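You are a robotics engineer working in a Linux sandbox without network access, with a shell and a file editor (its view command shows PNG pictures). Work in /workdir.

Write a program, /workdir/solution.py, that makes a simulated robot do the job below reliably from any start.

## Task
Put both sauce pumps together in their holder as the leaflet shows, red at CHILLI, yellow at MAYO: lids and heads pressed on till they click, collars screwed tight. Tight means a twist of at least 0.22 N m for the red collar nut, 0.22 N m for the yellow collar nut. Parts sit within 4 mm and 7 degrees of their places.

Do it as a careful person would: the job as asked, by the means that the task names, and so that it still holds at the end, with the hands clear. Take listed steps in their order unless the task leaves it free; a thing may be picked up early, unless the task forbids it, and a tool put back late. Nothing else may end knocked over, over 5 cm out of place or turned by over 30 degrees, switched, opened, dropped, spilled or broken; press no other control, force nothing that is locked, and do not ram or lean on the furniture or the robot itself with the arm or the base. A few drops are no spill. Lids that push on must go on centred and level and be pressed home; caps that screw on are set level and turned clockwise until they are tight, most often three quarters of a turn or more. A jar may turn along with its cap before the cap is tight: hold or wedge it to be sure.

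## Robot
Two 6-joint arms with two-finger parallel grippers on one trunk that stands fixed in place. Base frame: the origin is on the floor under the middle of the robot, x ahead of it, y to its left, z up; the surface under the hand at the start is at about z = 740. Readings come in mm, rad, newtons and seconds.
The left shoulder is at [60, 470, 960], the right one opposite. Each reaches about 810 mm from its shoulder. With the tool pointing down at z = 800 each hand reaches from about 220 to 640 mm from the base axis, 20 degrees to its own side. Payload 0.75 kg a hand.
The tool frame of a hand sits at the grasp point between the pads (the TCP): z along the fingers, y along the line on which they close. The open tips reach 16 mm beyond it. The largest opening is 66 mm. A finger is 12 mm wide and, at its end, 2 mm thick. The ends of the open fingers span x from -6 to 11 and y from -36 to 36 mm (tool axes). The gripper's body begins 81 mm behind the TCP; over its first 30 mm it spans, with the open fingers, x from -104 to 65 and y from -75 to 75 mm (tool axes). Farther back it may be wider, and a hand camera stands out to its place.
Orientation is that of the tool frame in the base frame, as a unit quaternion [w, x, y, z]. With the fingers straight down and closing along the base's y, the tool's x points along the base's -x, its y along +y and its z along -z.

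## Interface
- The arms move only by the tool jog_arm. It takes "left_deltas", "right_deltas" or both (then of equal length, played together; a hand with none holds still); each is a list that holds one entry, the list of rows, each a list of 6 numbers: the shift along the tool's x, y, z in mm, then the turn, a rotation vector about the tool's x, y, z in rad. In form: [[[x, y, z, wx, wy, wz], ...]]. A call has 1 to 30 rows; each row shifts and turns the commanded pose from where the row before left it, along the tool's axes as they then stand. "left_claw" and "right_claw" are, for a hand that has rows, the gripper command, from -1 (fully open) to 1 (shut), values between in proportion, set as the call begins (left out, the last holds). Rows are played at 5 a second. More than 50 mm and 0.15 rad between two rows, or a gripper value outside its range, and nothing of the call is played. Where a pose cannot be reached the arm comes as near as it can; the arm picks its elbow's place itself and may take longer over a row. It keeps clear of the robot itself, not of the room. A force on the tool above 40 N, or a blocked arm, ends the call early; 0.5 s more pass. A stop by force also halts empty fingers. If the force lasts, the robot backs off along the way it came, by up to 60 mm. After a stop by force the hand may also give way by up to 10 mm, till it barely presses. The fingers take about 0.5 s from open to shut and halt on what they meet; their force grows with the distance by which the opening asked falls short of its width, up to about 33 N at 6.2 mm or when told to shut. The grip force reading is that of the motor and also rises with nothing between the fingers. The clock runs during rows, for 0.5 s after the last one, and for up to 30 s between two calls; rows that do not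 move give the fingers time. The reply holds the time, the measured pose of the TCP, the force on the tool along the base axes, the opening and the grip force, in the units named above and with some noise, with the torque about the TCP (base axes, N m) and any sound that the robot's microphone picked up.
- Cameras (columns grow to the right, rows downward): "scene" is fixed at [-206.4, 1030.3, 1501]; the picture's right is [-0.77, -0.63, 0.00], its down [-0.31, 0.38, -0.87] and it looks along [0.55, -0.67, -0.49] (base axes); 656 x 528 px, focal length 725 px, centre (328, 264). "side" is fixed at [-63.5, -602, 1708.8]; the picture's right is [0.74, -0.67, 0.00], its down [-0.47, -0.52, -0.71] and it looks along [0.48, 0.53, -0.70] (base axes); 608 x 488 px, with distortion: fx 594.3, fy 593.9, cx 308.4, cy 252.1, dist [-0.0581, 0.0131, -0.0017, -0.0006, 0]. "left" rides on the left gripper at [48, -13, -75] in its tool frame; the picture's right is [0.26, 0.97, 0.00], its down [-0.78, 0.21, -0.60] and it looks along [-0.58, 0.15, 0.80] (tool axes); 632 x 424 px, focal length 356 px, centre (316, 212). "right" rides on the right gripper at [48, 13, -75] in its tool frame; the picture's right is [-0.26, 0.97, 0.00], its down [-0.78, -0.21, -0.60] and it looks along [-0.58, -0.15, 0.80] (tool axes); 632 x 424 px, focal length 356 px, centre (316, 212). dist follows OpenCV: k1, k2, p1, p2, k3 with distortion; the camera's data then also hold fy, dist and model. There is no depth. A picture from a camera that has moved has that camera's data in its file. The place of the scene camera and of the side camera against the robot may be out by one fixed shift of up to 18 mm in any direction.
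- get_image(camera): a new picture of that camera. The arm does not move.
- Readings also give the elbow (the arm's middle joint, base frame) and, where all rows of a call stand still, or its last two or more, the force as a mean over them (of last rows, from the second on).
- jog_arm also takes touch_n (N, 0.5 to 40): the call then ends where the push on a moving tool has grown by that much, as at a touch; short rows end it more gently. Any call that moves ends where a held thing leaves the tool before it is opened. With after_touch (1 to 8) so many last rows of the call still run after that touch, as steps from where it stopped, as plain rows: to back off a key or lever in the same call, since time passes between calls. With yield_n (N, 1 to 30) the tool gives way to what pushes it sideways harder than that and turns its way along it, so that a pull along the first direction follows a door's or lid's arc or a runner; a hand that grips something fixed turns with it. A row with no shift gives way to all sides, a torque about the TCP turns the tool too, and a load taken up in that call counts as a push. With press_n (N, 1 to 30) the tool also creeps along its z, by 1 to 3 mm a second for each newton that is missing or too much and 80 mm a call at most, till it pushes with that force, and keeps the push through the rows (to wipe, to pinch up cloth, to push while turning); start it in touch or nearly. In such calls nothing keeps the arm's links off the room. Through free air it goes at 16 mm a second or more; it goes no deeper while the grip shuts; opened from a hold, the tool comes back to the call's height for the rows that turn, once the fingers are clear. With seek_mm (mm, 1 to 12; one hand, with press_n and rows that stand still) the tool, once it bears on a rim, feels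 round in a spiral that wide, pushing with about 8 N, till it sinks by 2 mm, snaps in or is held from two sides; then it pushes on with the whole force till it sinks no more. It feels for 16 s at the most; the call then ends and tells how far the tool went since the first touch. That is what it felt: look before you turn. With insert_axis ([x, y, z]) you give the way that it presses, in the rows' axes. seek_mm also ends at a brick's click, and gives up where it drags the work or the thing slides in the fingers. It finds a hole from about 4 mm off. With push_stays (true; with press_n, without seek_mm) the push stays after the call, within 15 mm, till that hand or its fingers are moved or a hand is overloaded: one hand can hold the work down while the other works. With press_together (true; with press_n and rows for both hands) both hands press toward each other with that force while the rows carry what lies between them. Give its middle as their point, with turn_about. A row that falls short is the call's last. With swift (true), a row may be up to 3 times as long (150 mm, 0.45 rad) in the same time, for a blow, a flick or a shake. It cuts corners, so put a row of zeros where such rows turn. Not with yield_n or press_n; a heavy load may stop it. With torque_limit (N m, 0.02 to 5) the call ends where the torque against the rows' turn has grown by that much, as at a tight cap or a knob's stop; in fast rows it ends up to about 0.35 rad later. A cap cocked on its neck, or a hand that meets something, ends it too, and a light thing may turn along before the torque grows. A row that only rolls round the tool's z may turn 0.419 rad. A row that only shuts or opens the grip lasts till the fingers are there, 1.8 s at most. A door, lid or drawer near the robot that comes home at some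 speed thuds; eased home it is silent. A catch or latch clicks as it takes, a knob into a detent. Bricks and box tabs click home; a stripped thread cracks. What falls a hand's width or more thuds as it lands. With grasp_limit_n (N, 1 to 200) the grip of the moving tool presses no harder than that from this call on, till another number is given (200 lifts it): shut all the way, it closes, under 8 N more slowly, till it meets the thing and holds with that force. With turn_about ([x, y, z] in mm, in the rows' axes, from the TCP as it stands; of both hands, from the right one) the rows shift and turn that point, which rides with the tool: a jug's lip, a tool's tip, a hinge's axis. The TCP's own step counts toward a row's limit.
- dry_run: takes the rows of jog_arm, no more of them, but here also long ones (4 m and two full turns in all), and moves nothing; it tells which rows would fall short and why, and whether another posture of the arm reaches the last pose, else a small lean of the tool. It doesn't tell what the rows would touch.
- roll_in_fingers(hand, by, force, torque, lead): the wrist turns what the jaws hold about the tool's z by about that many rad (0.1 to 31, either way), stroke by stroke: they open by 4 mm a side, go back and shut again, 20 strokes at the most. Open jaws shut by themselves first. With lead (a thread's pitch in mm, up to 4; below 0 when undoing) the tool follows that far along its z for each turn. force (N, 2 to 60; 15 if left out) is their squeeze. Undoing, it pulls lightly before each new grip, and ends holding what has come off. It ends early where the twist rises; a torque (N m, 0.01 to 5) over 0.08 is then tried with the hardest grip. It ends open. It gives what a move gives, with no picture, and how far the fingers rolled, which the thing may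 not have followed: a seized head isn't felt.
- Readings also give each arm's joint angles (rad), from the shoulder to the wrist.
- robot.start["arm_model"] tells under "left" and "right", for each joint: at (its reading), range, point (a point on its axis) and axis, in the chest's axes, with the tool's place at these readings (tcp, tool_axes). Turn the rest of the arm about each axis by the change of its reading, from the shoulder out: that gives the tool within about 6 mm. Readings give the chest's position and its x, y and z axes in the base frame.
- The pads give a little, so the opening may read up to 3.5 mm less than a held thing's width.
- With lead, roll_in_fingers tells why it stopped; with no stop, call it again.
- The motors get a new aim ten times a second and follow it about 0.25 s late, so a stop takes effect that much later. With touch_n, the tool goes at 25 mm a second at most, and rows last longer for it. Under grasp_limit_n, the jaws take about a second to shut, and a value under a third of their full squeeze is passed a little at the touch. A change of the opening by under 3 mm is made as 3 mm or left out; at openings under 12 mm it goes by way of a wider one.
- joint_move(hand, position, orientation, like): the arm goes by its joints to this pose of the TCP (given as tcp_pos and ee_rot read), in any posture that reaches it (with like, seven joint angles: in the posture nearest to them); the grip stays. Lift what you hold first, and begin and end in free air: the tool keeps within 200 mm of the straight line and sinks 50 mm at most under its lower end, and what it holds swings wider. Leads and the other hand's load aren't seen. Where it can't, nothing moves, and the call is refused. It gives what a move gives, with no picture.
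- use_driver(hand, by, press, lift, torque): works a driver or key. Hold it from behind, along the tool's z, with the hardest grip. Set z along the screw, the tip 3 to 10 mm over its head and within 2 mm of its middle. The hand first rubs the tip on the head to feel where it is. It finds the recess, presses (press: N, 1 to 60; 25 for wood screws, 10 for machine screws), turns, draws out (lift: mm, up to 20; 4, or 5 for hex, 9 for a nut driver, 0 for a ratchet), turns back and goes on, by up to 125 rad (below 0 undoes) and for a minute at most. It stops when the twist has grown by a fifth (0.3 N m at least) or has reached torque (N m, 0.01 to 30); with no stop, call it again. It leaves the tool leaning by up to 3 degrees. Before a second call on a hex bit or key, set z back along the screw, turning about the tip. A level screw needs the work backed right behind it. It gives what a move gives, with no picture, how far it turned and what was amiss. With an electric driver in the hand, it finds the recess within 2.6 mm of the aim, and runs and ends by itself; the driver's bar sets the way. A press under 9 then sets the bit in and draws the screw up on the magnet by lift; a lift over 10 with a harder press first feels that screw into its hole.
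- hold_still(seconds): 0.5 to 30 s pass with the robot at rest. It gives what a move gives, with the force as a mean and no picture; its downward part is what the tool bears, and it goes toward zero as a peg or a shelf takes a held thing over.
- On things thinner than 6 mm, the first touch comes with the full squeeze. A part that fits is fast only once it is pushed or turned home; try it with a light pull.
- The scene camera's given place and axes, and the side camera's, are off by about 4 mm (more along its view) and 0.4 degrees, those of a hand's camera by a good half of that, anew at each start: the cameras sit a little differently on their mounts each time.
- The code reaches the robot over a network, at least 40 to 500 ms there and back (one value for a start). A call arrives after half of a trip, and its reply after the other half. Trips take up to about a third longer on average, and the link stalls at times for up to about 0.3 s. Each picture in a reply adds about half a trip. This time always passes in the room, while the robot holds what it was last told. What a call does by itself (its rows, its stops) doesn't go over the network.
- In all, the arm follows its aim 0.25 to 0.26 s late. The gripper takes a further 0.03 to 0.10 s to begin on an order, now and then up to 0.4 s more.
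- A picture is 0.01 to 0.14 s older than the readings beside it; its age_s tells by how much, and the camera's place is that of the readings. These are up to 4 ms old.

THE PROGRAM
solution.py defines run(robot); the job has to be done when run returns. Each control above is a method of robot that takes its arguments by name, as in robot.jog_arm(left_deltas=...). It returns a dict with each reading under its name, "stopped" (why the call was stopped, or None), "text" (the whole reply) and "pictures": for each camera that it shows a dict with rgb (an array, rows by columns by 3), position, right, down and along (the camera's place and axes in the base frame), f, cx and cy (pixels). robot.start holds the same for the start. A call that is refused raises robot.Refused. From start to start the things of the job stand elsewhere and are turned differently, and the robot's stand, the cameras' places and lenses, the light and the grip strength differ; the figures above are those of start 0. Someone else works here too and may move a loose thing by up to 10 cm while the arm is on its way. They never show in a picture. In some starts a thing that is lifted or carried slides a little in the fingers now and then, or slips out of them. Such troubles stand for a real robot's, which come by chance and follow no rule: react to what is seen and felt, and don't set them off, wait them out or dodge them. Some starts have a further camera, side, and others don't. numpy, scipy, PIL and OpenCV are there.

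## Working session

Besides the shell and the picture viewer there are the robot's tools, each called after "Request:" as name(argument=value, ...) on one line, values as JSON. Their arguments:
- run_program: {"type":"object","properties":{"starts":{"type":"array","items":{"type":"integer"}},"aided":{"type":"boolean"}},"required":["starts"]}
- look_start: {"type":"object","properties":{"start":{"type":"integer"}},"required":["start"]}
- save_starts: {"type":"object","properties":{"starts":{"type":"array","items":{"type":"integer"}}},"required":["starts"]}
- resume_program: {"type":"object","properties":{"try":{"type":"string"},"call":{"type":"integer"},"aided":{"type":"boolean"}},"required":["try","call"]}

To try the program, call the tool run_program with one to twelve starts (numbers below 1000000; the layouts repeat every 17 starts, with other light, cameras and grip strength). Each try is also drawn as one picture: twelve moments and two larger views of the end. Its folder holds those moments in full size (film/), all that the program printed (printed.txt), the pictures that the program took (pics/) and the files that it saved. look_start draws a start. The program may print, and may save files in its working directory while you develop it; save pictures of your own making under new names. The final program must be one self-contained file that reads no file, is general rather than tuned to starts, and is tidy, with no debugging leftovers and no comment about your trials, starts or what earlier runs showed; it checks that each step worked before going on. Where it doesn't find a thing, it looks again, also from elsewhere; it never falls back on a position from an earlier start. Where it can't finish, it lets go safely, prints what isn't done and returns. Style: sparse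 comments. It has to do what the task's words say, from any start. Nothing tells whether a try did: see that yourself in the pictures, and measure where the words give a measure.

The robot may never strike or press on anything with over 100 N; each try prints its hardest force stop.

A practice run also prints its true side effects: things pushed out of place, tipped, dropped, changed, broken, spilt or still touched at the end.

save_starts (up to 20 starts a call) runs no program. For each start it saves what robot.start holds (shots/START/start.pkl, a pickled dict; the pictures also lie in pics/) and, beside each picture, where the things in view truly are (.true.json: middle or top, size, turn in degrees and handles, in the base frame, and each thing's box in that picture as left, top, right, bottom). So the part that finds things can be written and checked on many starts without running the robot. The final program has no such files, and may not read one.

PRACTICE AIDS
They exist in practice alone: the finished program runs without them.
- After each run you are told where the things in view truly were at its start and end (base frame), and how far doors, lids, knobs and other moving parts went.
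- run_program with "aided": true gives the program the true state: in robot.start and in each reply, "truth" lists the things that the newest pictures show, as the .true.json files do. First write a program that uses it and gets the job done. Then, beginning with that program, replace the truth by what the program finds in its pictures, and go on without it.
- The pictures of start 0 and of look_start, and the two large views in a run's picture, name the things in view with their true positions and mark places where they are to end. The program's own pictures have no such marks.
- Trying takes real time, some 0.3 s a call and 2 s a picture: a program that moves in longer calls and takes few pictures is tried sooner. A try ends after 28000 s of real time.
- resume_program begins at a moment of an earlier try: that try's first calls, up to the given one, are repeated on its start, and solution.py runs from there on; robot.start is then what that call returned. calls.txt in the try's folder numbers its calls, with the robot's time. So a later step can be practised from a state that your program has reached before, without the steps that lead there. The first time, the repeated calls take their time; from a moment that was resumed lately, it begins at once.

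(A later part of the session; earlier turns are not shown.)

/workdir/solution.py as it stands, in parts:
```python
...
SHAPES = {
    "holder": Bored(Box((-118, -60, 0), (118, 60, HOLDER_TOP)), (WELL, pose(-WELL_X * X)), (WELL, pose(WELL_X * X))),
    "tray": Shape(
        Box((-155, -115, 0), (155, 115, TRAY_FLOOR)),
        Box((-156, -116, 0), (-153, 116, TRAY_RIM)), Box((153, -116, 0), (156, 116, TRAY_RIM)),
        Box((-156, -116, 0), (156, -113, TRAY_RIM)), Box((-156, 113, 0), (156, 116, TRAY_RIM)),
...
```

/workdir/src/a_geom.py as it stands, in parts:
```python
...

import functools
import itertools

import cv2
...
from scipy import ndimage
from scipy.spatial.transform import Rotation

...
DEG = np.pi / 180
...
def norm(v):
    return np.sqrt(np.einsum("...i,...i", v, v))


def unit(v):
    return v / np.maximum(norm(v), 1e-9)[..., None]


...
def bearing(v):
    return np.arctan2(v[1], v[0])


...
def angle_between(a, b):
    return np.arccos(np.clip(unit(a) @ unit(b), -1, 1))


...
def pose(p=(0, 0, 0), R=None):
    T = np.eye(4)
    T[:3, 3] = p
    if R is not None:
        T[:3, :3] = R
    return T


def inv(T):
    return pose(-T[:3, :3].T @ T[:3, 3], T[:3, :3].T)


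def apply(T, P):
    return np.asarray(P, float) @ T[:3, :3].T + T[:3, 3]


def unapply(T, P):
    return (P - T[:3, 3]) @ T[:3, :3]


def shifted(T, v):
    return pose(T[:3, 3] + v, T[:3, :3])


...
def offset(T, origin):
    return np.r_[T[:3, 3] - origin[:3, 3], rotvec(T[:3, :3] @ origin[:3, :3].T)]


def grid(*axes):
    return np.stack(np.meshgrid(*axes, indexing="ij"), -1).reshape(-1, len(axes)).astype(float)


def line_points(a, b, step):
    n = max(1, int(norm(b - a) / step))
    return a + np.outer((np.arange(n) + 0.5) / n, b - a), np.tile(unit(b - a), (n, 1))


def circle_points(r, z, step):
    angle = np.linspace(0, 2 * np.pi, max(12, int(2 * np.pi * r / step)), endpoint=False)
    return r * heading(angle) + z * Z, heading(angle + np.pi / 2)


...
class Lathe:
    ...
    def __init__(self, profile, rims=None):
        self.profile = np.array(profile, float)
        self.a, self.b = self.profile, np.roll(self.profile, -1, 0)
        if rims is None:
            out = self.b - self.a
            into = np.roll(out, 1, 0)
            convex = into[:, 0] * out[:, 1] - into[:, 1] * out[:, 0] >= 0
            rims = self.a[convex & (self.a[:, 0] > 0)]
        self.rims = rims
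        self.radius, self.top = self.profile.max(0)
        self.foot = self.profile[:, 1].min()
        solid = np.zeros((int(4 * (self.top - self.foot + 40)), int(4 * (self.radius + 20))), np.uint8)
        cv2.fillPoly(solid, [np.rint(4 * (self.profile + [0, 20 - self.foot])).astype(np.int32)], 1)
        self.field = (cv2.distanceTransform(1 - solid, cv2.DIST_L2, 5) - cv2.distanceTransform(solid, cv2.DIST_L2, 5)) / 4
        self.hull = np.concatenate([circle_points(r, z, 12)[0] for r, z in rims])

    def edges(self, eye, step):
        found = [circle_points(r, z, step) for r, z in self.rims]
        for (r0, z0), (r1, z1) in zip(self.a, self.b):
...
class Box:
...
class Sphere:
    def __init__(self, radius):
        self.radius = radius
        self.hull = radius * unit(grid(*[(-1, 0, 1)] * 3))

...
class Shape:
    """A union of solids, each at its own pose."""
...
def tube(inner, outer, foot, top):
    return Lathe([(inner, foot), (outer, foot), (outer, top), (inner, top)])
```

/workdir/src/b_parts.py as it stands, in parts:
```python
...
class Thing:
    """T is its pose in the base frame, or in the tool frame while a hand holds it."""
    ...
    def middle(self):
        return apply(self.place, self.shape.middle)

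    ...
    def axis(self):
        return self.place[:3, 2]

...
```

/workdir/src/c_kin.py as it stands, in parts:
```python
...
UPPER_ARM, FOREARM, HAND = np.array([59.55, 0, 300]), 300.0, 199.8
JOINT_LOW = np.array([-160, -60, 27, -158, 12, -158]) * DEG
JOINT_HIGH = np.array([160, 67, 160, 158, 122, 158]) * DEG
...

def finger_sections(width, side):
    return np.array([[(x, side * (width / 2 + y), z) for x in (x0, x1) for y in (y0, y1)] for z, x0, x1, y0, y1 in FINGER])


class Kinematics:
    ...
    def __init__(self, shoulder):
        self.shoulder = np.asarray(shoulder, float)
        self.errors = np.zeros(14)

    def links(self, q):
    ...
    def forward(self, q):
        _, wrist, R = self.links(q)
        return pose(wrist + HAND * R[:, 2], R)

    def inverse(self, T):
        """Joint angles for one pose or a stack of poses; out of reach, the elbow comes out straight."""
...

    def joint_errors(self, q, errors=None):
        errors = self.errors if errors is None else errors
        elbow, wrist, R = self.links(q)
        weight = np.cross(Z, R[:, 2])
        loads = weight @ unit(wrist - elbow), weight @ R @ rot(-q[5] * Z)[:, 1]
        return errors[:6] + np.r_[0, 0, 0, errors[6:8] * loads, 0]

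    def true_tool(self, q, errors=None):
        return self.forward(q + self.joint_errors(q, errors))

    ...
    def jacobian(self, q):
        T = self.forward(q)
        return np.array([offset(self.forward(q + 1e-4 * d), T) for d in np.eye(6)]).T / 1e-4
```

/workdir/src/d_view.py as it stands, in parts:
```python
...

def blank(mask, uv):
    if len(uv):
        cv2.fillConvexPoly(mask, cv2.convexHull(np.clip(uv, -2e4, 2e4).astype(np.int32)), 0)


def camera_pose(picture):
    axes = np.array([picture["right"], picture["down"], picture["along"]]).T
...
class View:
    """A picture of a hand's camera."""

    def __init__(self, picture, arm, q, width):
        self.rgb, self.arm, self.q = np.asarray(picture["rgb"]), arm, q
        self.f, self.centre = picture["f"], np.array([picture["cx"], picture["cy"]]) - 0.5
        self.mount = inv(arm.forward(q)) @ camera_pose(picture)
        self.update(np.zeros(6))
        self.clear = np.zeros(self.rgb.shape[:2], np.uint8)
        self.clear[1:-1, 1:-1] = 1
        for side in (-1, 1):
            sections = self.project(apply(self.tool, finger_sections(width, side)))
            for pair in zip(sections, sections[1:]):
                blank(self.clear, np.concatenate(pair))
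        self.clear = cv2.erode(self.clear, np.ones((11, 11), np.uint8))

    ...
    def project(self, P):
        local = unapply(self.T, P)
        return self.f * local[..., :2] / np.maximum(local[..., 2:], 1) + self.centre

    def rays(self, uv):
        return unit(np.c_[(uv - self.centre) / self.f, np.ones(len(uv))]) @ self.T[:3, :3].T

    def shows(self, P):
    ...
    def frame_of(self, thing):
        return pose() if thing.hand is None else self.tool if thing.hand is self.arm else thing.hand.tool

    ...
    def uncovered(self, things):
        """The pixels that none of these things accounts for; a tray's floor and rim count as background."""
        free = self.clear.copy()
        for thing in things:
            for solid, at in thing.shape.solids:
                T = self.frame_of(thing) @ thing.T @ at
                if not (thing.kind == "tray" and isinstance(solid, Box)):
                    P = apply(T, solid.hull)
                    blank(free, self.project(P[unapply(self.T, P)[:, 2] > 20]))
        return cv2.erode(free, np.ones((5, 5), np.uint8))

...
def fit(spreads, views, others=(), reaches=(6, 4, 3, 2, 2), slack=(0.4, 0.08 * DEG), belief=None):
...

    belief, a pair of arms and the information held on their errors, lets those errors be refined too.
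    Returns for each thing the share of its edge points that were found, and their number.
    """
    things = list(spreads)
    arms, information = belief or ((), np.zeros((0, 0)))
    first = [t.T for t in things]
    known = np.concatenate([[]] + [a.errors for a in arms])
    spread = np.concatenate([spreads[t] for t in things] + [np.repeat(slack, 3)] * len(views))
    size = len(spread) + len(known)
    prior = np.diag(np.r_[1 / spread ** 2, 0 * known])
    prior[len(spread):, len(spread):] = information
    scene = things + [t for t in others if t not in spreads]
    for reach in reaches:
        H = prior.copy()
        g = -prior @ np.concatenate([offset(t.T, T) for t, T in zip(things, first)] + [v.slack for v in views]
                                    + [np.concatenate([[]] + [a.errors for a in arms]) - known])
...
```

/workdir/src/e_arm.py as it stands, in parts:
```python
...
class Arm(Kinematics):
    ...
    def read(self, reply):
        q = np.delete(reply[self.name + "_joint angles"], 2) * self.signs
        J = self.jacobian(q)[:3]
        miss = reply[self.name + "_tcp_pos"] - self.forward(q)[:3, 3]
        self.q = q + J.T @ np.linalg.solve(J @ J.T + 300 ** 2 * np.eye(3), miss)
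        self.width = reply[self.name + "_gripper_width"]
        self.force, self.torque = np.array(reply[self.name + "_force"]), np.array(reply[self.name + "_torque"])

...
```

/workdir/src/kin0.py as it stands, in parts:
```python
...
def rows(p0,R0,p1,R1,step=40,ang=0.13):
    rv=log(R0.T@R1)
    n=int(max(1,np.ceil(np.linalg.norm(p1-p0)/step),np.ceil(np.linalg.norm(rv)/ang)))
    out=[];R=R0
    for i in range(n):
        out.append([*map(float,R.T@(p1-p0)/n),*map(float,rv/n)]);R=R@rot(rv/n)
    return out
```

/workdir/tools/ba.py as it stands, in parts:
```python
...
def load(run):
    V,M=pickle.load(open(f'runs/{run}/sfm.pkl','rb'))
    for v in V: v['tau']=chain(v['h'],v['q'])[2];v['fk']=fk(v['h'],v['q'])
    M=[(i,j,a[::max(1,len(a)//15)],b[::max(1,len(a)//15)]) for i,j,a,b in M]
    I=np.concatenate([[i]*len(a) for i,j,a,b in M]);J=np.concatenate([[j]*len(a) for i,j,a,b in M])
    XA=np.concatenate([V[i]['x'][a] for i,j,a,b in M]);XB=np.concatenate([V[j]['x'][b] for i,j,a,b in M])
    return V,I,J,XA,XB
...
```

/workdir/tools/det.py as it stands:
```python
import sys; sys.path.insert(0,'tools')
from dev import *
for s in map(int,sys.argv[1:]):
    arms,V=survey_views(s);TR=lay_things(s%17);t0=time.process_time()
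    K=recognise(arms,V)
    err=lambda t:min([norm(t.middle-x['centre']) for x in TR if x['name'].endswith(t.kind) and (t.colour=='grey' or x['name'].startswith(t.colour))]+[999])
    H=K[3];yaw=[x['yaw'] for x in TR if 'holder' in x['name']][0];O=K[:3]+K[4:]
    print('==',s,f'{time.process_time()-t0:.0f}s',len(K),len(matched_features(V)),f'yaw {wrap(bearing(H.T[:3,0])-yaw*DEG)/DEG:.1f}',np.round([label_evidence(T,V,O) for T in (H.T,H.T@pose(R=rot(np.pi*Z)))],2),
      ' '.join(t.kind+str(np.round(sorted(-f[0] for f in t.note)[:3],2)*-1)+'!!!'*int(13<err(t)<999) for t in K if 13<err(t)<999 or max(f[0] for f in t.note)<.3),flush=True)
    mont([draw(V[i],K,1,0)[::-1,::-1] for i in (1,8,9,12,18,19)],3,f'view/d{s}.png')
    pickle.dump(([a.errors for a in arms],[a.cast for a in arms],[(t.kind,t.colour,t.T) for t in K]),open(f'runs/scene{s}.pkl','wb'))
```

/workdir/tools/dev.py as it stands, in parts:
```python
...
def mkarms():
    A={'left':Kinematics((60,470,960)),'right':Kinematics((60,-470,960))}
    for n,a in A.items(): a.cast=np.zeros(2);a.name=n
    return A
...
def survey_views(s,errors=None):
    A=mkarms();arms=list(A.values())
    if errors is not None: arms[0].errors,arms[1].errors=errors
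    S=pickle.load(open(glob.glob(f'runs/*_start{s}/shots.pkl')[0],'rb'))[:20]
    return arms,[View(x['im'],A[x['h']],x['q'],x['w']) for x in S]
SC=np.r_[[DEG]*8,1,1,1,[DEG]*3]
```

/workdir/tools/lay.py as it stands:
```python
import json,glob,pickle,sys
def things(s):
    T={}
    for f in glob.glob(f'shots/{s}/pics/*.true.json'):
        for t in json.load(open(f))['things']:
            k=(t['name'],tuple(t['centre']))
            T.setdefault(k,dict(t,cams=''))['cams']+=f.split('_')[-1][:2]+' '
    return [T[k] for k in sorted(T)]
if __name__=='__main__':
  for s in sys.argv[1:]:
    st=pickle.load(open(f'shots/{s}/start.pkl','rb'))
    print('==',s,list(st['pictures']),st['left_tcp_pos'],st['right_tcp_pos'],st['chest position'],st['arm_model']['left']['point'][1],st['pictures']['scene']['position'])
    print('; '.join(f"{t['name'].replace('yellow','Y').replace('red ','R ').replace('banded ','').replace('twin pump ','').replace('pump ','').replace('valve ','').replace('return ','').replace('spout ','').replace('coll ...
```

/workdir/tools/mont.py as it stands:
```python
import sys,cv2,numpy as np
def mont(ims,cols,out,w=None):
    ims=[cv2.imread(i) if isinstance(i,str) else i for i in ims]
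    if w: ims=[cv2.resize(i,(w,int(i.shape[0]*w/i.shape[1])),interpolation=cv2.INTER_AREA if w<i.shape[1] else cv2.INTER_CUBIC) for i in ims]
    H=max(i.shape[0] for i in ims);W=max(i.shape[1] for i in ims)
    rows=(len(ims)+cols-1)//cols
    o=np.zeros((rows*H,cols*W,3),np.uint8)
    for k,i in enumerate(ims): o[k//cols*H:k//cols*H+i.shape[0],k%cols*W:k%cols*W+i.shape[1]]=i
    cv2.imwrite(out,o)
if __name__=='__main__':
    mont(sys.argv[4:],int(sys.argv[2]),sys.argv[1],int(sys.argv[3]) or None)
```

```bash
cd /workdir && python3 tools/lay.py 0 3 4 10; ls runs view
```

```text
== 0 ['scene', 'right', 'left', 'side'] [262.2, 124.0, 1086.0] [340.4, -701.3, 1062.8] [0.1, -0.1, 960.1] [60.0, 470.0, 0.0] [-206.4 1030.3 1501. ]
barrel 616,485,748; barrel 625,-251,749 y-33 T90; R jar 717,480,748; R nut 516,483,748; R lid 711,-331,748; R plunger 624,-144,740; R head 340,312,740; spring 584,-372,748; spring 609,365,748; holder 480,108,740 y151; ball 440,281,740; ball 488,-230,748; Y jar 711,-219,748; Y nut 336,-182,740; Y lid 711,359,748; Y plunger 616,415,748
== 3 ['scene', 'right', 'left', 'side'] [282.9, 60.2, 1053.0] [339.4, -244.3, 1068.7] [-0.0, 0.1, 960.1] [60.0, 470.0, 0.0] [ 132.5  903.3 1153.9]
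barrel 593,461,751 y-168 T90; barrel 616,-255,748; R jar 711,421,748; R nut 516,433,748; R lid 711,-381,748; R plunger 616,-325,748; R head 433,228,740; spring 605,-473,736 y177 T90; spring 637,281,748; holder 489,-72,740 y18; ball 464,-316,757; ball 533,213,740; Y jar 711,-269,748; Y nut 550,-284,748; Y lid 711,309,748; Y plunger 579,327,748
== 4 ['scene', 'right', 'left', 'side'] [319.6, 151.3, 1021.2] [341.7, -85.3, 1016.5] [0.2, 0.0, 960.1] [60.0, 470.0, 0.0] [ 160.4  898.7 1284.9]
barrel 553,463,732 y47 T86; barrel 559,-179,743 y-65 T88; R jar 661,471,748; R nut 466,483,748; R lid 661,-331,748; R plunger 593,-452,733 y-26 T94; R head 450,289,739 y-158 T7; spring 588,-319,748; spring 594,494,748; holder 500,100,740 y-80; ball 373,-294,740; ball 431,391,748; Y jar 661,-219,748; Y nut 356,-196,740; Y lid 661,359,748; Y plunger 521,376,748
== 10 ['scene', 'right', 'left', 'side'] [273.7, 96.1, 1079.4] [315.3, -159.2, 1085.0] [-0.0, 0.1, 960.0] [60.0, 470.0, 0.0] [-6.0000e-01  8.2170e+02  1.1741e+03]
barrel 542,-193,723 y76 T86; barrel 566,394,734 y150 T86; R jar 711,421,748; R nut 516,433,748; R lid 732,-403,747 y9 T2; R plunger 648,-423,748; R head 382,259,740; spring 608,-426,748; spring 624,266,748; holder 473,57,740 y-113; ball 503,228,740; ball 594,-412,744 y118 T111; Y jar 718,-275,748; Y nut 347,-298,740; Y lid 711,309,748; Y plunger 601,307,748
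runs:
002_start0
003_start0
005_start0
005_start2
005_start9
006_start0
006_start9
007_start2
008_start2
009_start2
010_start2
011_start2
012_start2
013_start2
014_start2
015_start2
016_start2
017_start2
018_start2
019_start2
020_start2
021_start2
022_start2
023_start2
024_start2
025_start102
025_start103
025_start104
025_start105
025_start106
025_start107
025_start108
025_start109
025_start110
026_start111
026_start112
026_start113
026_start114
026_start115
026_start116
026_start117
026_start118
cal0.pkl
cal2.pkl
cal9.pkl
scene102.pkl
scene103.pkl
scene104.pkl
scene105.pkl
scene106.pkl
scene107.pkl
scene108.pkl
scene109.pkl
scene110.pkl
scene111.pkl
scene112.pkl
scene113.pkl
scene114.pkl
scene115.pkl
scene116.pkl
scene117.pkl
scene118.pkl
sv102.pkl
sv103.pkl
sv104.pkl
sv105.pkl
sv106.pkl
sv107.pkl
sv108.pkl
sv109.pkl
sv110.pkl
sv111.pkl
sv112.pkl
sv113.pkl
sv114.pkl
sv115.pkl
sv116.pkl
sv117.pkl
sv118.pkl

view:
a.png
b.png
d102.png
d103.png
d104.png
d105.png
d106.png
d107.png
d108.png
d109.png
d110.png
d111.png
d112.png
d113.png
d114.png
d115.png
d116.png
d117.png
d118.png
```

View /workdir/start0/pics/000_scene.png

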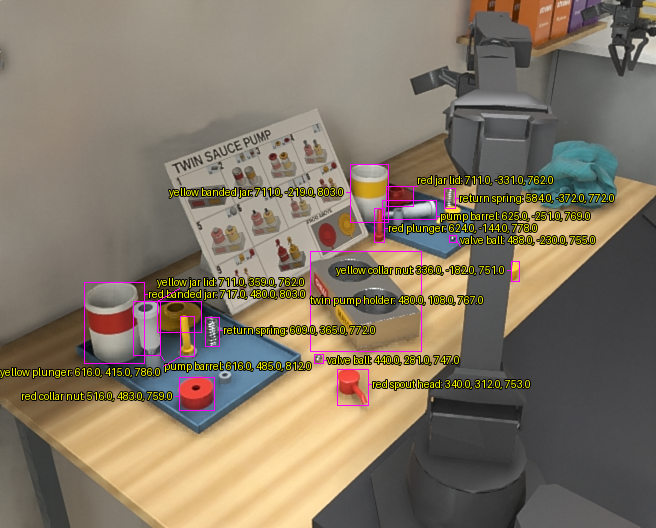

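View /workdir/view/d106.png

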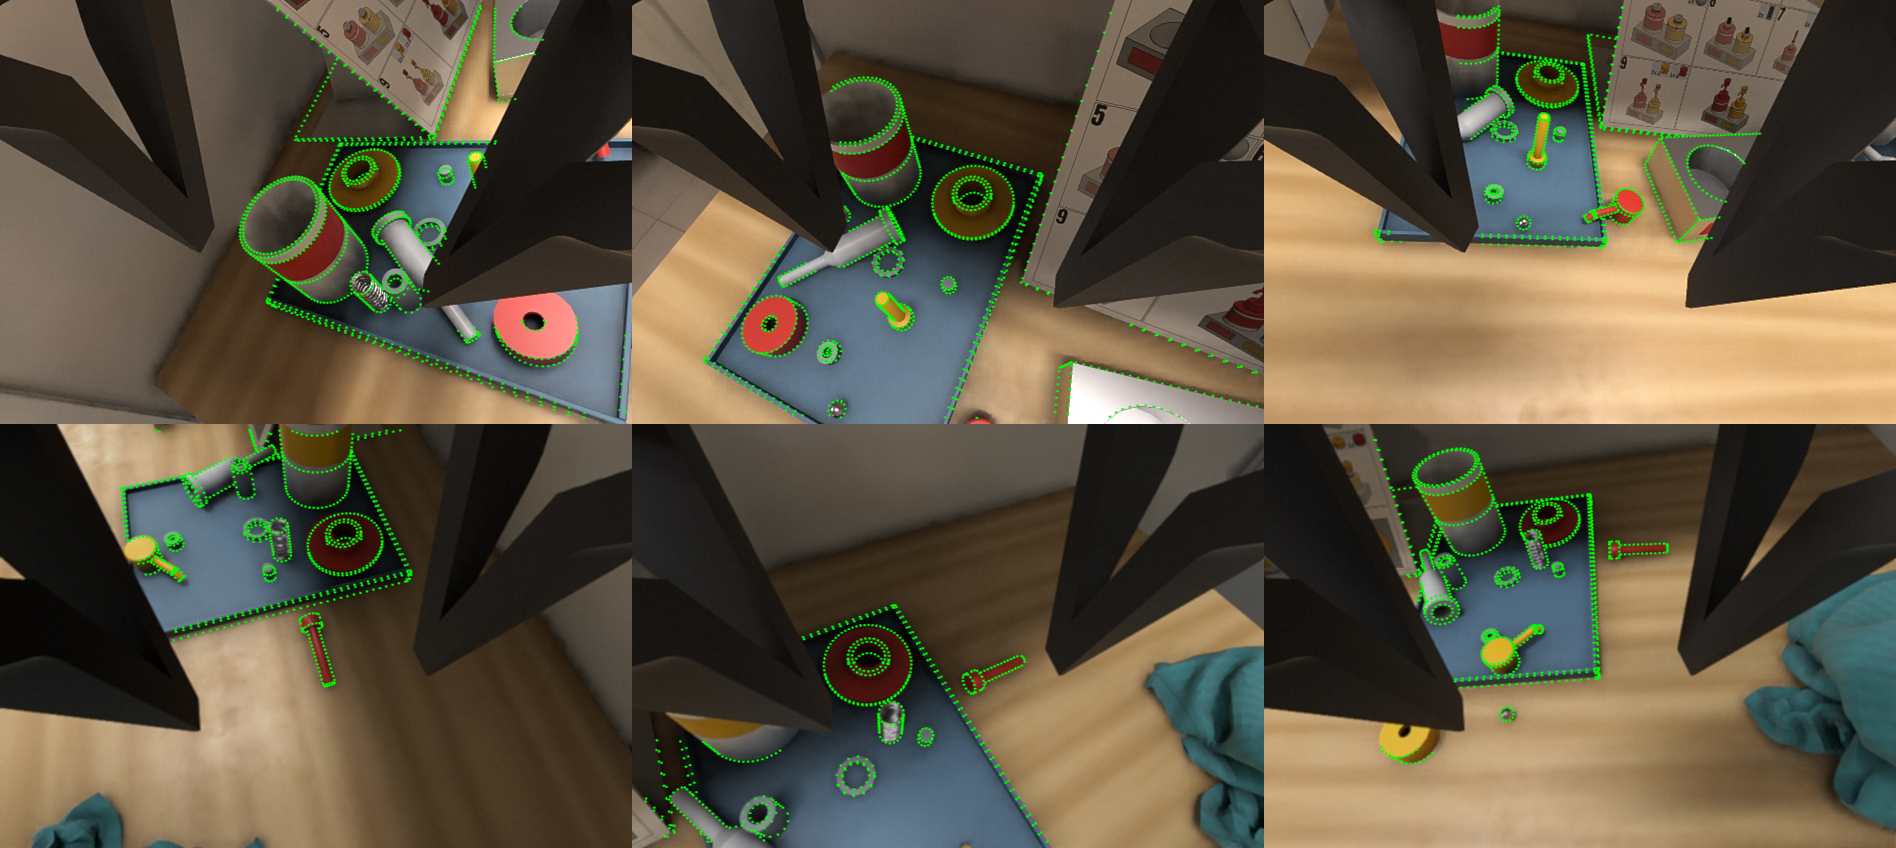

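```bash
cd /workdir && cat > /tmp/s.py <<'E'
import sys; sys.path.insert(0,'tools')
from dev import *
for s in range(102,119):
    e,c,T=pickle.load(open(f'runs/scene{s}.pkl','rb'));K=[Thing(*t) for t in T]
    H=K[3]
    print('==',s%17,'holder',H.T[:2,3].round(),round(bearing(H.T[:3,0])/DEG),'wells',[ (c[0],apply(H.T,x*X)[:2].round().tolist(),[int(norm(apply(H.T,x*X)[:2]-[60,y])) for y in (470,-470)]) for c,x in WELLS.items()],'leaflet',K[2].T[:2,3].round())
    print('   ','; '.join(f"{t} {t.middle.round().astype(int).tolist()} T{angle_between(t.axis,Z)/DEG:.0f} b{bearing(t.axis)/DEG:.0f}" for t in K if t.axis[2]<.995 and t.kind!='ball'))
E
python3 /tmp/s.py
```

```text
== 0 holder [477. 104.] 150 wells [('r', [527.0, 75.0], [611, 718]), ('y', [426.0, 133.0], [497, 705])] leaflet [647.  65.]
    red lid [705, -336, 762] T6 b168; barrel [620, -256, 769] T91 b-123
== 1 holder [505.  -7.] 89 wells [('r', [505.0, -65.0], [695, 601]), ('y', [506.0, 51.0], [611, 685])] leaflet [627.  25.]
    barrel [567, 465, 765] T80 b15
== 2 holder [478.  97.] -30 wells [('r', [427.0, 126.0], [503, 699]), ('y', [528.0, 68.0], [616, 713])] leaflet [662.  14.]
    barrel [638, 517, 761] T92 b136
== 3 holder [489. -70.] 18 wells [('r', [433.0, -88.0], [671, 534]), ('y', [544.0, -53.0], [712, 639])] leaflet [649.  17.]
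    barrel [591, 464, 772] T90 b102; spring [605, -471, 750] T93 b-92
== 4 holder [500. 100.] -80 wells [('r', [489.0, 158.0], [530, 760]), ('y', [510.0, 43.0], [620, 682])] leaflet [599.  74.]
    red lid [664, -328, 760] T8 b175; red head [448, 290, 757] T7 b-88; red plunger [597, -450, 748] T95 b-90; barrel [550, 464, 764] T86 b-40; barrel [560, -178, 765] T88 b-155
== 5 holder [486. -77.] -83 wells [('r', [480.0, -19.0], [644, 615]), ('y', [493.0, -134.0], [743, 548])] leaflet [591. -80.]
    barrel [527, -335, 767] T78 b58; barrel [550, 363, 763] T86 b-6
== 6 holder [469. -63.] 179 wells [('r', [527.0, -64.0], [709, 618]), ('y', [411.0, -61.0], [636, 538])] leaflet [601.  19.]
    barrel [562, 463, 765] T88 b-16
== 7 holder [480. -88.] 107 wells [('r', [497.0, -144.0], [753, 545]), ('y', [463.0, -33.0], [644, 594])] leaflet [589. -33.]
    yellow head [401, -451, 757] T8 b-156; barrel [510, -502, 771] T95 b73
== 8 holder [467.  72.] 116 wells [('r', [492.0, 20.0], [624, 652]), ('y', [442.0, 124.0], [515, 706])] leaflet [651.  12.]
    barrel [603, 451, 767] T77 b63; barrel [558, -204, 762] T93 b141
== 9 holder [551. -65.] -91 wells [('r', [552.0, -7.0], [684, 675]), ('y', [551.0, -123.0], [769, 600])] leaflet [691. -11.]
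    barrel [603, -275, 764] T87 b-115
== 10 holder [470.  57.] -113 wells [('r', [493.0, 111.0], [562, 724]), ('y', [448.0, 4.0], [606, 612])] leaflet [639.  21.]
    barrel [564, 395, 763] T86 b-104; barrel [540, -193, 755] T86 b172
== 11 holder [450.  27.] -116 wells [('r', [475.0, 80.0], [570, 688]), ('y', [425.0, -25.0], [614, 575])] leaflet [607. -35.]
    
== 12 holder [510.  21.] -85 wells [('r', [505.0, 78.0], [592, 706]), ('y', [515.0, -37.0], [681, 627])] leaflet [616.  22.]
    
== 13 holder [515. -18.] -87 wells [('r', [512.0, 40.0], [623, 681]), ('y', [517.0, -76.0], [712, 603])] leaflet [617.  33.]
    red lid [667, -391, 762] T6 b157; barrel [597, -246, 764] T81 b61; barrel [589, 495, 766] T79 b65
== 14 holder [434.  38.] -5 wells [('r', [376.0, 43.0], [531, 602]), ('y', [491.0, 33.0], [614, 662])] leaflet [606. -32.]
    barrel [512, 289, 764] T86 b-4; barrel [534, -300, 765] T88 b-99
== 15 holder [488.  33.] -94 wells [('r', [492.0, 91.0], [574, 707]), ('y', [484.0, -25.0], [652, 614])] leaflet [602.  71.]
    yellow head [401, -341, 757] T6 b167; barrel [595, -167, 773] T104 b99; spring [763, 523, 747] T93 b5
== 16 holder [517.  -0.] 114 wells [('r', [540.0, -53.0], [710, 636]), ('y', [494.0, 53.0], [601, 679])] leaflet [675.  27.]
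    red lid [710, -381, 762] T6 b171; barrel [585, -292, 764] T86 b-85
```

```bash
cd /workdir && mv src/kin0.py tools/kin0.py && python3 - <<'E'
import re
def sub(f,a,b,n=1):
    s=open(f).read(); assert a in s,(f,a); open(f,'w').write(s.replace(a,b,n))
g='src/a_geom.py'
sub(g,'''import functools
import itertools
''','''import collections
import functools
import itertools
''')
sub(g,'from scipy.spatial','from scipy.sparse.csgraph import dijkstra\nfrom scipy.spatial')
sub(g,'''    return pose(T[:3, 3] + v, T[:3, :3])
''','''    T = T.copy()
    T[..., :3, 3] += v
    return T
''')
sub(g,'''def grid(*axes):''','''def separation(a, b):
    step = offset(a, b)
    return max(norm(step[:3]), 280 * norm(step[3:]))


def grid(*axes):''')
sub(g,'''        self.hull = np.concatenate([circle_points(r, z, 12)[0] for r, z in rims])
''','''        self.hull = np.concatenate([circle_points(r, z, 12)[0] for r, z in rims])
        walls = np.concatenate([line_points(a, b, 12)[0] for a, b in zip(self.a, self.b) if b[1] > a[1]])
        self.skin = np.concatenate([self.hull] + [circle_points(r, z, 20)[0] for r, z in walls])
''')
sub(g,'self.hull = radius * unit(','self.hull = self.skin = radius * unit(')
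k='src/c_kin.py'
sub(k,'''

def finger_sections''','''HAND_BODY = [Box((-25, -76, -102), (18, 76, -74)), Box((18, -36, -125), (68, 36, -70)),
             Box((-112, -25, -138), (-35, 25, -92)), Box((-40, -32, -230), (30, 32, -100))]
SHAPES["hand"] = Shape(*HAND_BODY, Box((-30, -60, -75), (30, 60, -20)), Box((-17, -45, -20), (15, 45, 17)))
SHAPES["forearm"] = Shape(tube(0, 45, -30, FOREARM))


def finger_sections''')
sub(k,'''        self.errors = np.zeros(14)
''','''        self.errors, self.q = np.zeros(14), np.zeros(6)

    @property
    def tool(self):
        return self.true_tool(self.q)
''')
sub(k,'''    def joint_errors(''','''    def strain(self, T):
        """A cost for coming near the joints' limits, infinite beyond them."""
        q = self.inverse(T) - self.errors[:6]
        margin = np.minimum(q - JOINT_LOW, JOINT_HIGH - q) / DEG
        return np.where(margin > 0, np.exp(-np.abs(margin) / [8, 3, 6, 8, 8, 8]), np.inf).sum(-1)

    def joint_errors(''')
v='src/d_view.py'
sub(v,'''def blank(mask, uv):
    if len(uv):
        cv2.fillConvexPoly(mask, cv2.convexHull(np.clip(uv, -2e4, 2e4).astype(np.int32)), 0)


''','')
sub(v,'''    def __init__(self, picture, arm, q, width):
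        self.rgb, self.arm, self.q = np.asarray(picture["rgb"]), arm, q
''','''    def __init__(self, picture, arm):
        self.rgb, self.arm, self.q, self.other_tool = np.asarray(picture["rgb"]), arm, arm.q, arm.other.tool
''')
sub(v,'inv(arm.forward(q))','inv(arm.forward(arm.q))')
sub(v,'''        for side in (-1, 1):
            sections = self.project(apply(self.tool, finger_sections(width, side)))
            for pair in zip(sections, sections[1:]):
                blank(self.clear, np.concatenate(pair))
''','''        for hand, side in itertools.product((arm, arm.other), (-1, 1)):
            for pair in itertools.pairwise(apply(hand.tool, finger_sections(hand.width, side))):
                self.blank(self.clear, np.concatenate(pair))
        for box in HAND_BODY:
            self.blank(self.clear, apply(self.other_tool, box.hull))
''')
sub(v,'''    def rays(self, uv):
        return unit(np.c_[(uv - self.centre) / self.f, np.ones(len(uv))]) @ self.T[:3, :3].T
''','''    def blank(self, mask, P):
        uv = self.project(P[unapply(self.T, P)[:, 2] > 2])
        if len(uv):
            cv2.fillConvexPoly(mask, cv2.convexHull(np.clip(uv, -2e4, 2e4).astype(np.int32)), 0)
''')
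sub(v,'else thing.hand.tool','else self.other_tool')
sub(v,'''                    P = apply(T, solid.hull)
                    blank(free, self.project(P[unapply(self.T, P)[:, 2] > 20]))
''','''                    self.blank(free, apply(T, solid.hull))
''')
sub(v,'''[np.repeat(slack, 3)] * len(views))''','''[np.repeat(slack, 3) / (10 if v.arm.held else 1) for v in views])''')
d='tools/dev.py'
sub(d,"a.cast=np.zeros(2);a.name=n","a.cast=np.zeros(2);a.name=n;a.held=None;a.width=66;a.claim=[];a.side=np.sign(a.shoulder[1]);a.other=A['left' if n=='right' else 'right']")
sub(d,"return arms,[View(x['im'],A[x['h']],x['q'],x['w']) for x in S]","return arms,[mkview(A,x) for x in S]\ndef mkview(A,x):\n    a=A[x['h']];a.q,a.width,a.other.q,a.other.width=x['q'],x['w'],x['q2'],x.get('w2',66);return View(x['im'],a)")
E
cat > /tmp/t.py <<'E'
import sys; sys.path.insert(0,'tools')
from dev import *
arms,V=survey_views(106)
v=V[0]
print(np.array([unapply(v.T,apply(v.tool,finger_sections(66,s)))[...,2].min(1) for s in(-1,1)]), v.clear.mean())
for s in range(111,119):
    C=pickle.load(open(f'runs/026_start{s}/calls.pkl','rb'))
    for h in ('left','right'):
        D=[];W=[]
        for c in C:
            if c['h']==h and len(c['aims'])>3:
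                D.append((c['aims'][-1]-c['q'])/DEG);W.append(np.sign(c['aims'][-1]-c['aims'][0])*(abs(c['aims'][-1]-c['aims'][0])>4*DEG))
        D,W=np.array(D),np.array(W)
        p=np.array([np.median(D[W[:,j]>0,j]) for j in range(6)]);m=np.array([np.median(D[W[:,j]<0,j]) for j in range(6)])
        print(s,h[0],'lead',(p+m)/2,'play',(p-m)/2)
E
python3 /tmp/t.py; python3 tools/det.py 106
```

```text
[[ 93.11  77.36  57.7   44.2   32.78  23.81  19.11   9.74]
 [103.5   89.04  70.95  58.39  47.46  38.92  34.42  25.05]] 0.6298102758538333
111 l lead [-0.21 -0.44 -0.11  0.88 -0.28 -0.2 ] play [ 0.13  0.46  0.62  0.18 -0.03  0.36]
111 r lead [ 0.07 -0.47 -0.44 -0.48 -0.03  0.02] play [0.06 0.7  0.64 0.16 0.08 0.2 ]
112 l lead [-0.45 -0.39 -0.26  0.71  0.1  -0.47] play [-0.03  0.53  0.49  0.3   0.08 -0.04]
112 r lead [ 0.14 -0.31 -0.45 -0.62  0.13  0.24] play [0.11 0.69 0.54 0.22 0.07 0.01]
113 l lead [-0.14 -0.32 -0.29  0.88  0.11 -0.35] play [-0.01  0.46  0.3   0.25 -0.12  0.1 ]
113 r lead [ 0.15 -0.48 -0.05 -0.68  0.01  0.24] play [0.15 0.57 0.47 0.27 0.1  0.13]
114 l lead [-0.25 -0.49 -0.1   0.78 -0.27 -0.21] play [0.05 0.58 0.41 0.26 0.05 0.22]
114 r lead [-0.38 -0.98 -0.33  1.04  0.1  -0.35] play [0.23 0.87 0.43 0.23 0.23 0.29]
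115 l lead [-0.15 -0.37 -0.54  0.96  0.26 -0.49] play [0.1  0.52 0.56 0.23 0.11 0.02]
115 r lead [ 0.09 -0.47 -0.14 -0.41  0.1   0.29] play [ 0.23  0.55  0.49  0.18 -0.07  0.29]
116 l lead [-0.3  -0.28 -0.37  0.84  0.07 -0.47] play [-0.08  0.51  0.55  0.32  0.17  0.01]
116 r lead [ 0.27 -0.41 -0.25 -0.53 -0.16  0.33] play [0.03 0.55 0.54 0.18 0.08 0.15]
117 l lead [-0.16 -0.34 -0.34  0.88 -0.07 -0.21] play [0.08 0.44 0.48 0.24 0.09 0.21]
117 r lead [ 0.38 -0.25 -0.43 -0.88 -0.17  0.66] play [ 0.24  0.45  0.64  0.12 -0.03  0.15]
118 l lead [-0.18 -0.46 -0.36  0.76 -0.15 -0.24] play [ 0.04  0.47  0.57  0.27 -0.1   0.36]
118 r lead [ 0.04 -0.44 -0.38 -0.62  0.07  0.04] play [0.15 0.6  0.52 0.29 0.15 0.3 ]
== 106 41s 20 22 yaw 0.3 [0.9  0.25] leaflet[0.18 0.17 0.16] jar[0.19 0.13 0.08] lid[0.25 0.22 0.2 ] nut[0.25 0.05] head[0.22 0.19 0.17] ball[0.29 0.11 0.05]
```

```bash
cd /workdir && cat > /tmp/t.py <<'E'
import sys; sys.path.insert(0,'tools')
from dev import *
arms,V=survey_views(106)
print(np.array([v.clear.mean() for v in V]))
A=mkarms();rows=[]
for s in range(111,119):
    C=pickle.load(open(f'runs/026_start{s}/calls.pkl','rb'))
    for c,d in zip(C,C[1:]):
        if len(c['aims'])>3 and len(d['aims'])==1:
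            a=A[c['h']];q=d['q'];J=a.jacobian(q);T=a.forward(q)
            gw=(J[:3]+np.cross(J[3:].T,-200*T[:3,2]).T)[2];gh=J[2]-gw
            rows.append((s,a.side,(c['aims'][-1]-q)/DEG,(c['aims'][-1]-c['aims'][-4])/DEG,gw,gh,q/DEG,c['q']/DEG,d['F'],d['M']))
S,side,D,W,GW,GH,Q,Q0,F,M=map(np.array,zip(*rows))
for j in range(6):
    Xm=np.c_[np.ones(len(S)),np.tanh(W[:,j]),GW[:,j]/500,GH[:,j]/200,side]
    b=np.linalg.lstsq(Xm,D[:,j],rcond=1e-3)[0];print(j,b,(D[:,j]-Xm@b).std(),D[:,j].std())
for i in range(20): print(D[i],W[i].round(),Q[i].round(),(Q-Q0)[i])
E
python3 /tmp/t.py
```

```text
[0.63 0.63 0.63 0.63 0.63 0.63 0.62 0.63 0.63 0.63 0.63 0.63 0.63 0.63 0.63 0.63 0.63 0.63 0.63 0.63]
0 [-0.08  0.2  -0.    0.   -0.22] 0.26820283585529486 0.3622575248996032
1 [1.08 0.58 1.69 0.59 0.02] 0.2783816941549184 0.6011649012859835
2 [-18.     0.27 -30.09  -0.36  -0.  ] 0.48112677461399456 0.6018018377249679
3 [ 0.21  0.15  0.   -0.13  0.48] 0.6402752175212945 0.7991527952434982
4 [-0.01 -0.05 -0.    0.59 -0.01] 0.32645712163392926 0.3368584728868803
5 [-0.1   0.19  0.   -0.   -0.23] 0.3765600807184829 0.4877575465031964
[-0.81 -0.1  -0.2   1.22  0.19 -0.98] [ 1. -1.  3.  0. -2. 18.] [  8. -22. 123.  -1.  78.  83.] [ 0.1  -0.13  0.14 -0.01 -0.12  0.29]
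[-0.64  0.08 -0.7   1.59 -0.02 -1.17] [ -2.  10.  -7.   8. -12.  -6.] [  4.   1. 105.  16.  47.  70.] [ 0.02  0.03 -0.03  0.01 -0.09  0.  ]
[-0.11  0.35 -1.46  0.98  0.71  0.25] [  1.  17. -27.  -3.  25.  13.] [ 7. 35. 50.  8. 98. 98.] [-0.    0.08 -0.15  0.    0.11  0.11]
[-0.19 -0.34 -0.42  0.81  0.   -0.67] [  3.   2.  -1. -16.   1.  -9.] [ 17.  41.  46. -40. 102.  73.] [-0.    0.03 -0.09 -0.05  0.01  0.  ]
[-0.25 -1.64  1.43 -0.08 -0.84 -0.34] [-10.  -1.   1.   7.  -4.  -1.] [-54.  33.  54.   9.  74.  65.] [ 0.01 -0.05  0.07  0.12 -0.01 -0.06]
[-0.35 -0.88  0.78 -0.25 -0.19 -0.35] [ -1.  -3.   4.  -1.   1. -17.] [-59.  14.  81.   0.  83. -44.] [ 0.01 -0.02  0.04 -0.05 -0.    0.  ]
[ 0.23 -0.26  0.9   0.07 -0.74 -0.34] [  4.   7. -11.  -0.   4. -13.] [-44.  38.  41.  -0.  99. -89.] [ 0.    0.12 -0.29  0.    0.08 -0.11]
[ 0.04 -1.21  0.53  0.38 -0.28 -0.22] [ 13.  -8.  15.  -7. -14.  -1.] [-18.  23.  71. -14.  70. -91.] [-0.   -0.08  0.14 -0.05 -0.16  0.  ]
[-0.44 -0.06  0.29  0.57 -0.44  0.17] [-1.  4. -6.  4.  9. 15.] [-21.  36.  46.   1. 106. -36.] [-0.02 -0.01 -0.01  0.11 -0.    0.  ]
[ 0.21  0.17  0.14  0.83 -0.25  0.  ] [  3. -17.  22.  -3.  -7.  12.] [-10. -23. 123. -10.  81.   7.] [ 0.09 -0.09  0.2  -0.13 -0.    0.17]
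[ 0.23 -0.1  -0.21 -0.82  0.18  0.47] [ -1.  -1.   3.  -0.  -2. -18.] [ -8. -22. 123.   1.  78. -83.] [-0.12 -0.2   0.19  0.11 -0.12 -0.52]
[ 0.32  0.48 -1.12 -0.86 -0.08  0.08] [  2.  10.  -7.  -7. -12.   6.] [ -3.   0. 105. -17.  47. -69.] [ 0.01  0.   -0.02 -0.   -0.13  0.  ]
[-0.15  0.18 -0.98 -0.73  0.29 -0.25] [ -2.  17. -27.   4.  25. -14.] [ -7.  35.  50.  -8.  99. -98.] [-0.01  0.04 -0.1  -0.01  0.11 -0.  ]
[-0.01 -0.16 -0.11 -0.41 -0.09  0.26] [-3.  2. -1. 16.  1.  9.] [-17.  41.  46.  39. 102. -72.] [ 0.   -0.   -0.01  0.06 -0.    0.11]
[ 0.14 -1.24  0.11  0.37 -0.33  0.11] [10. -1.  1. -7. -4.  1.] [ 54.  33.  55.  -9.  73. -65.] [-0.01 -0.04  0.07 -0.06 -0.02  0.  ]
[ 0.1  -1.05  0.37  0.69  0.04 -0.05] [ 1. -3.  4.  1.  1. 17.] [59. 14. 82. -1. 83. 45.] [ 0.03 -0.32  0.49  0.13 -0.33  0.  ]
[-0.19 -0.02  0.02  0.23 -0.17  0.23] [ -4.   7. -11.   0.   4.  13.] [44. 38. 42. -0. 98. 89.] [-0.03  0.04 -0.04 -0.01 -0.    0.11]
[-0.04 -1.12  0.38  0.07 -0.34  0.22] [-13.  -7.  15.   7. -14.   1.] [18. 23. 71. 14. 70. 91.] [-0.   -0.05  0.1   0.   -0.11  0.  ]
[ 0.51  0.2  -0.37 -0.42  0.18 -0.4 ] [  1.   4.  -6.  -4.   9. -15.] [ 21.  36.  47.  -1. 106.  36.] [-0.    0.02 -0.07 -0.    0.09  0.  ]
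[ 0.02  0.08 -0.34 -0.32  0.27 -0.18] [ -3. -17.  22.   3.  -7. -12.] [  9. -23. 124.  10.  81.  -7.] [-0.01 -0.12  0.22 -0.   -0.11  0.  ]
```

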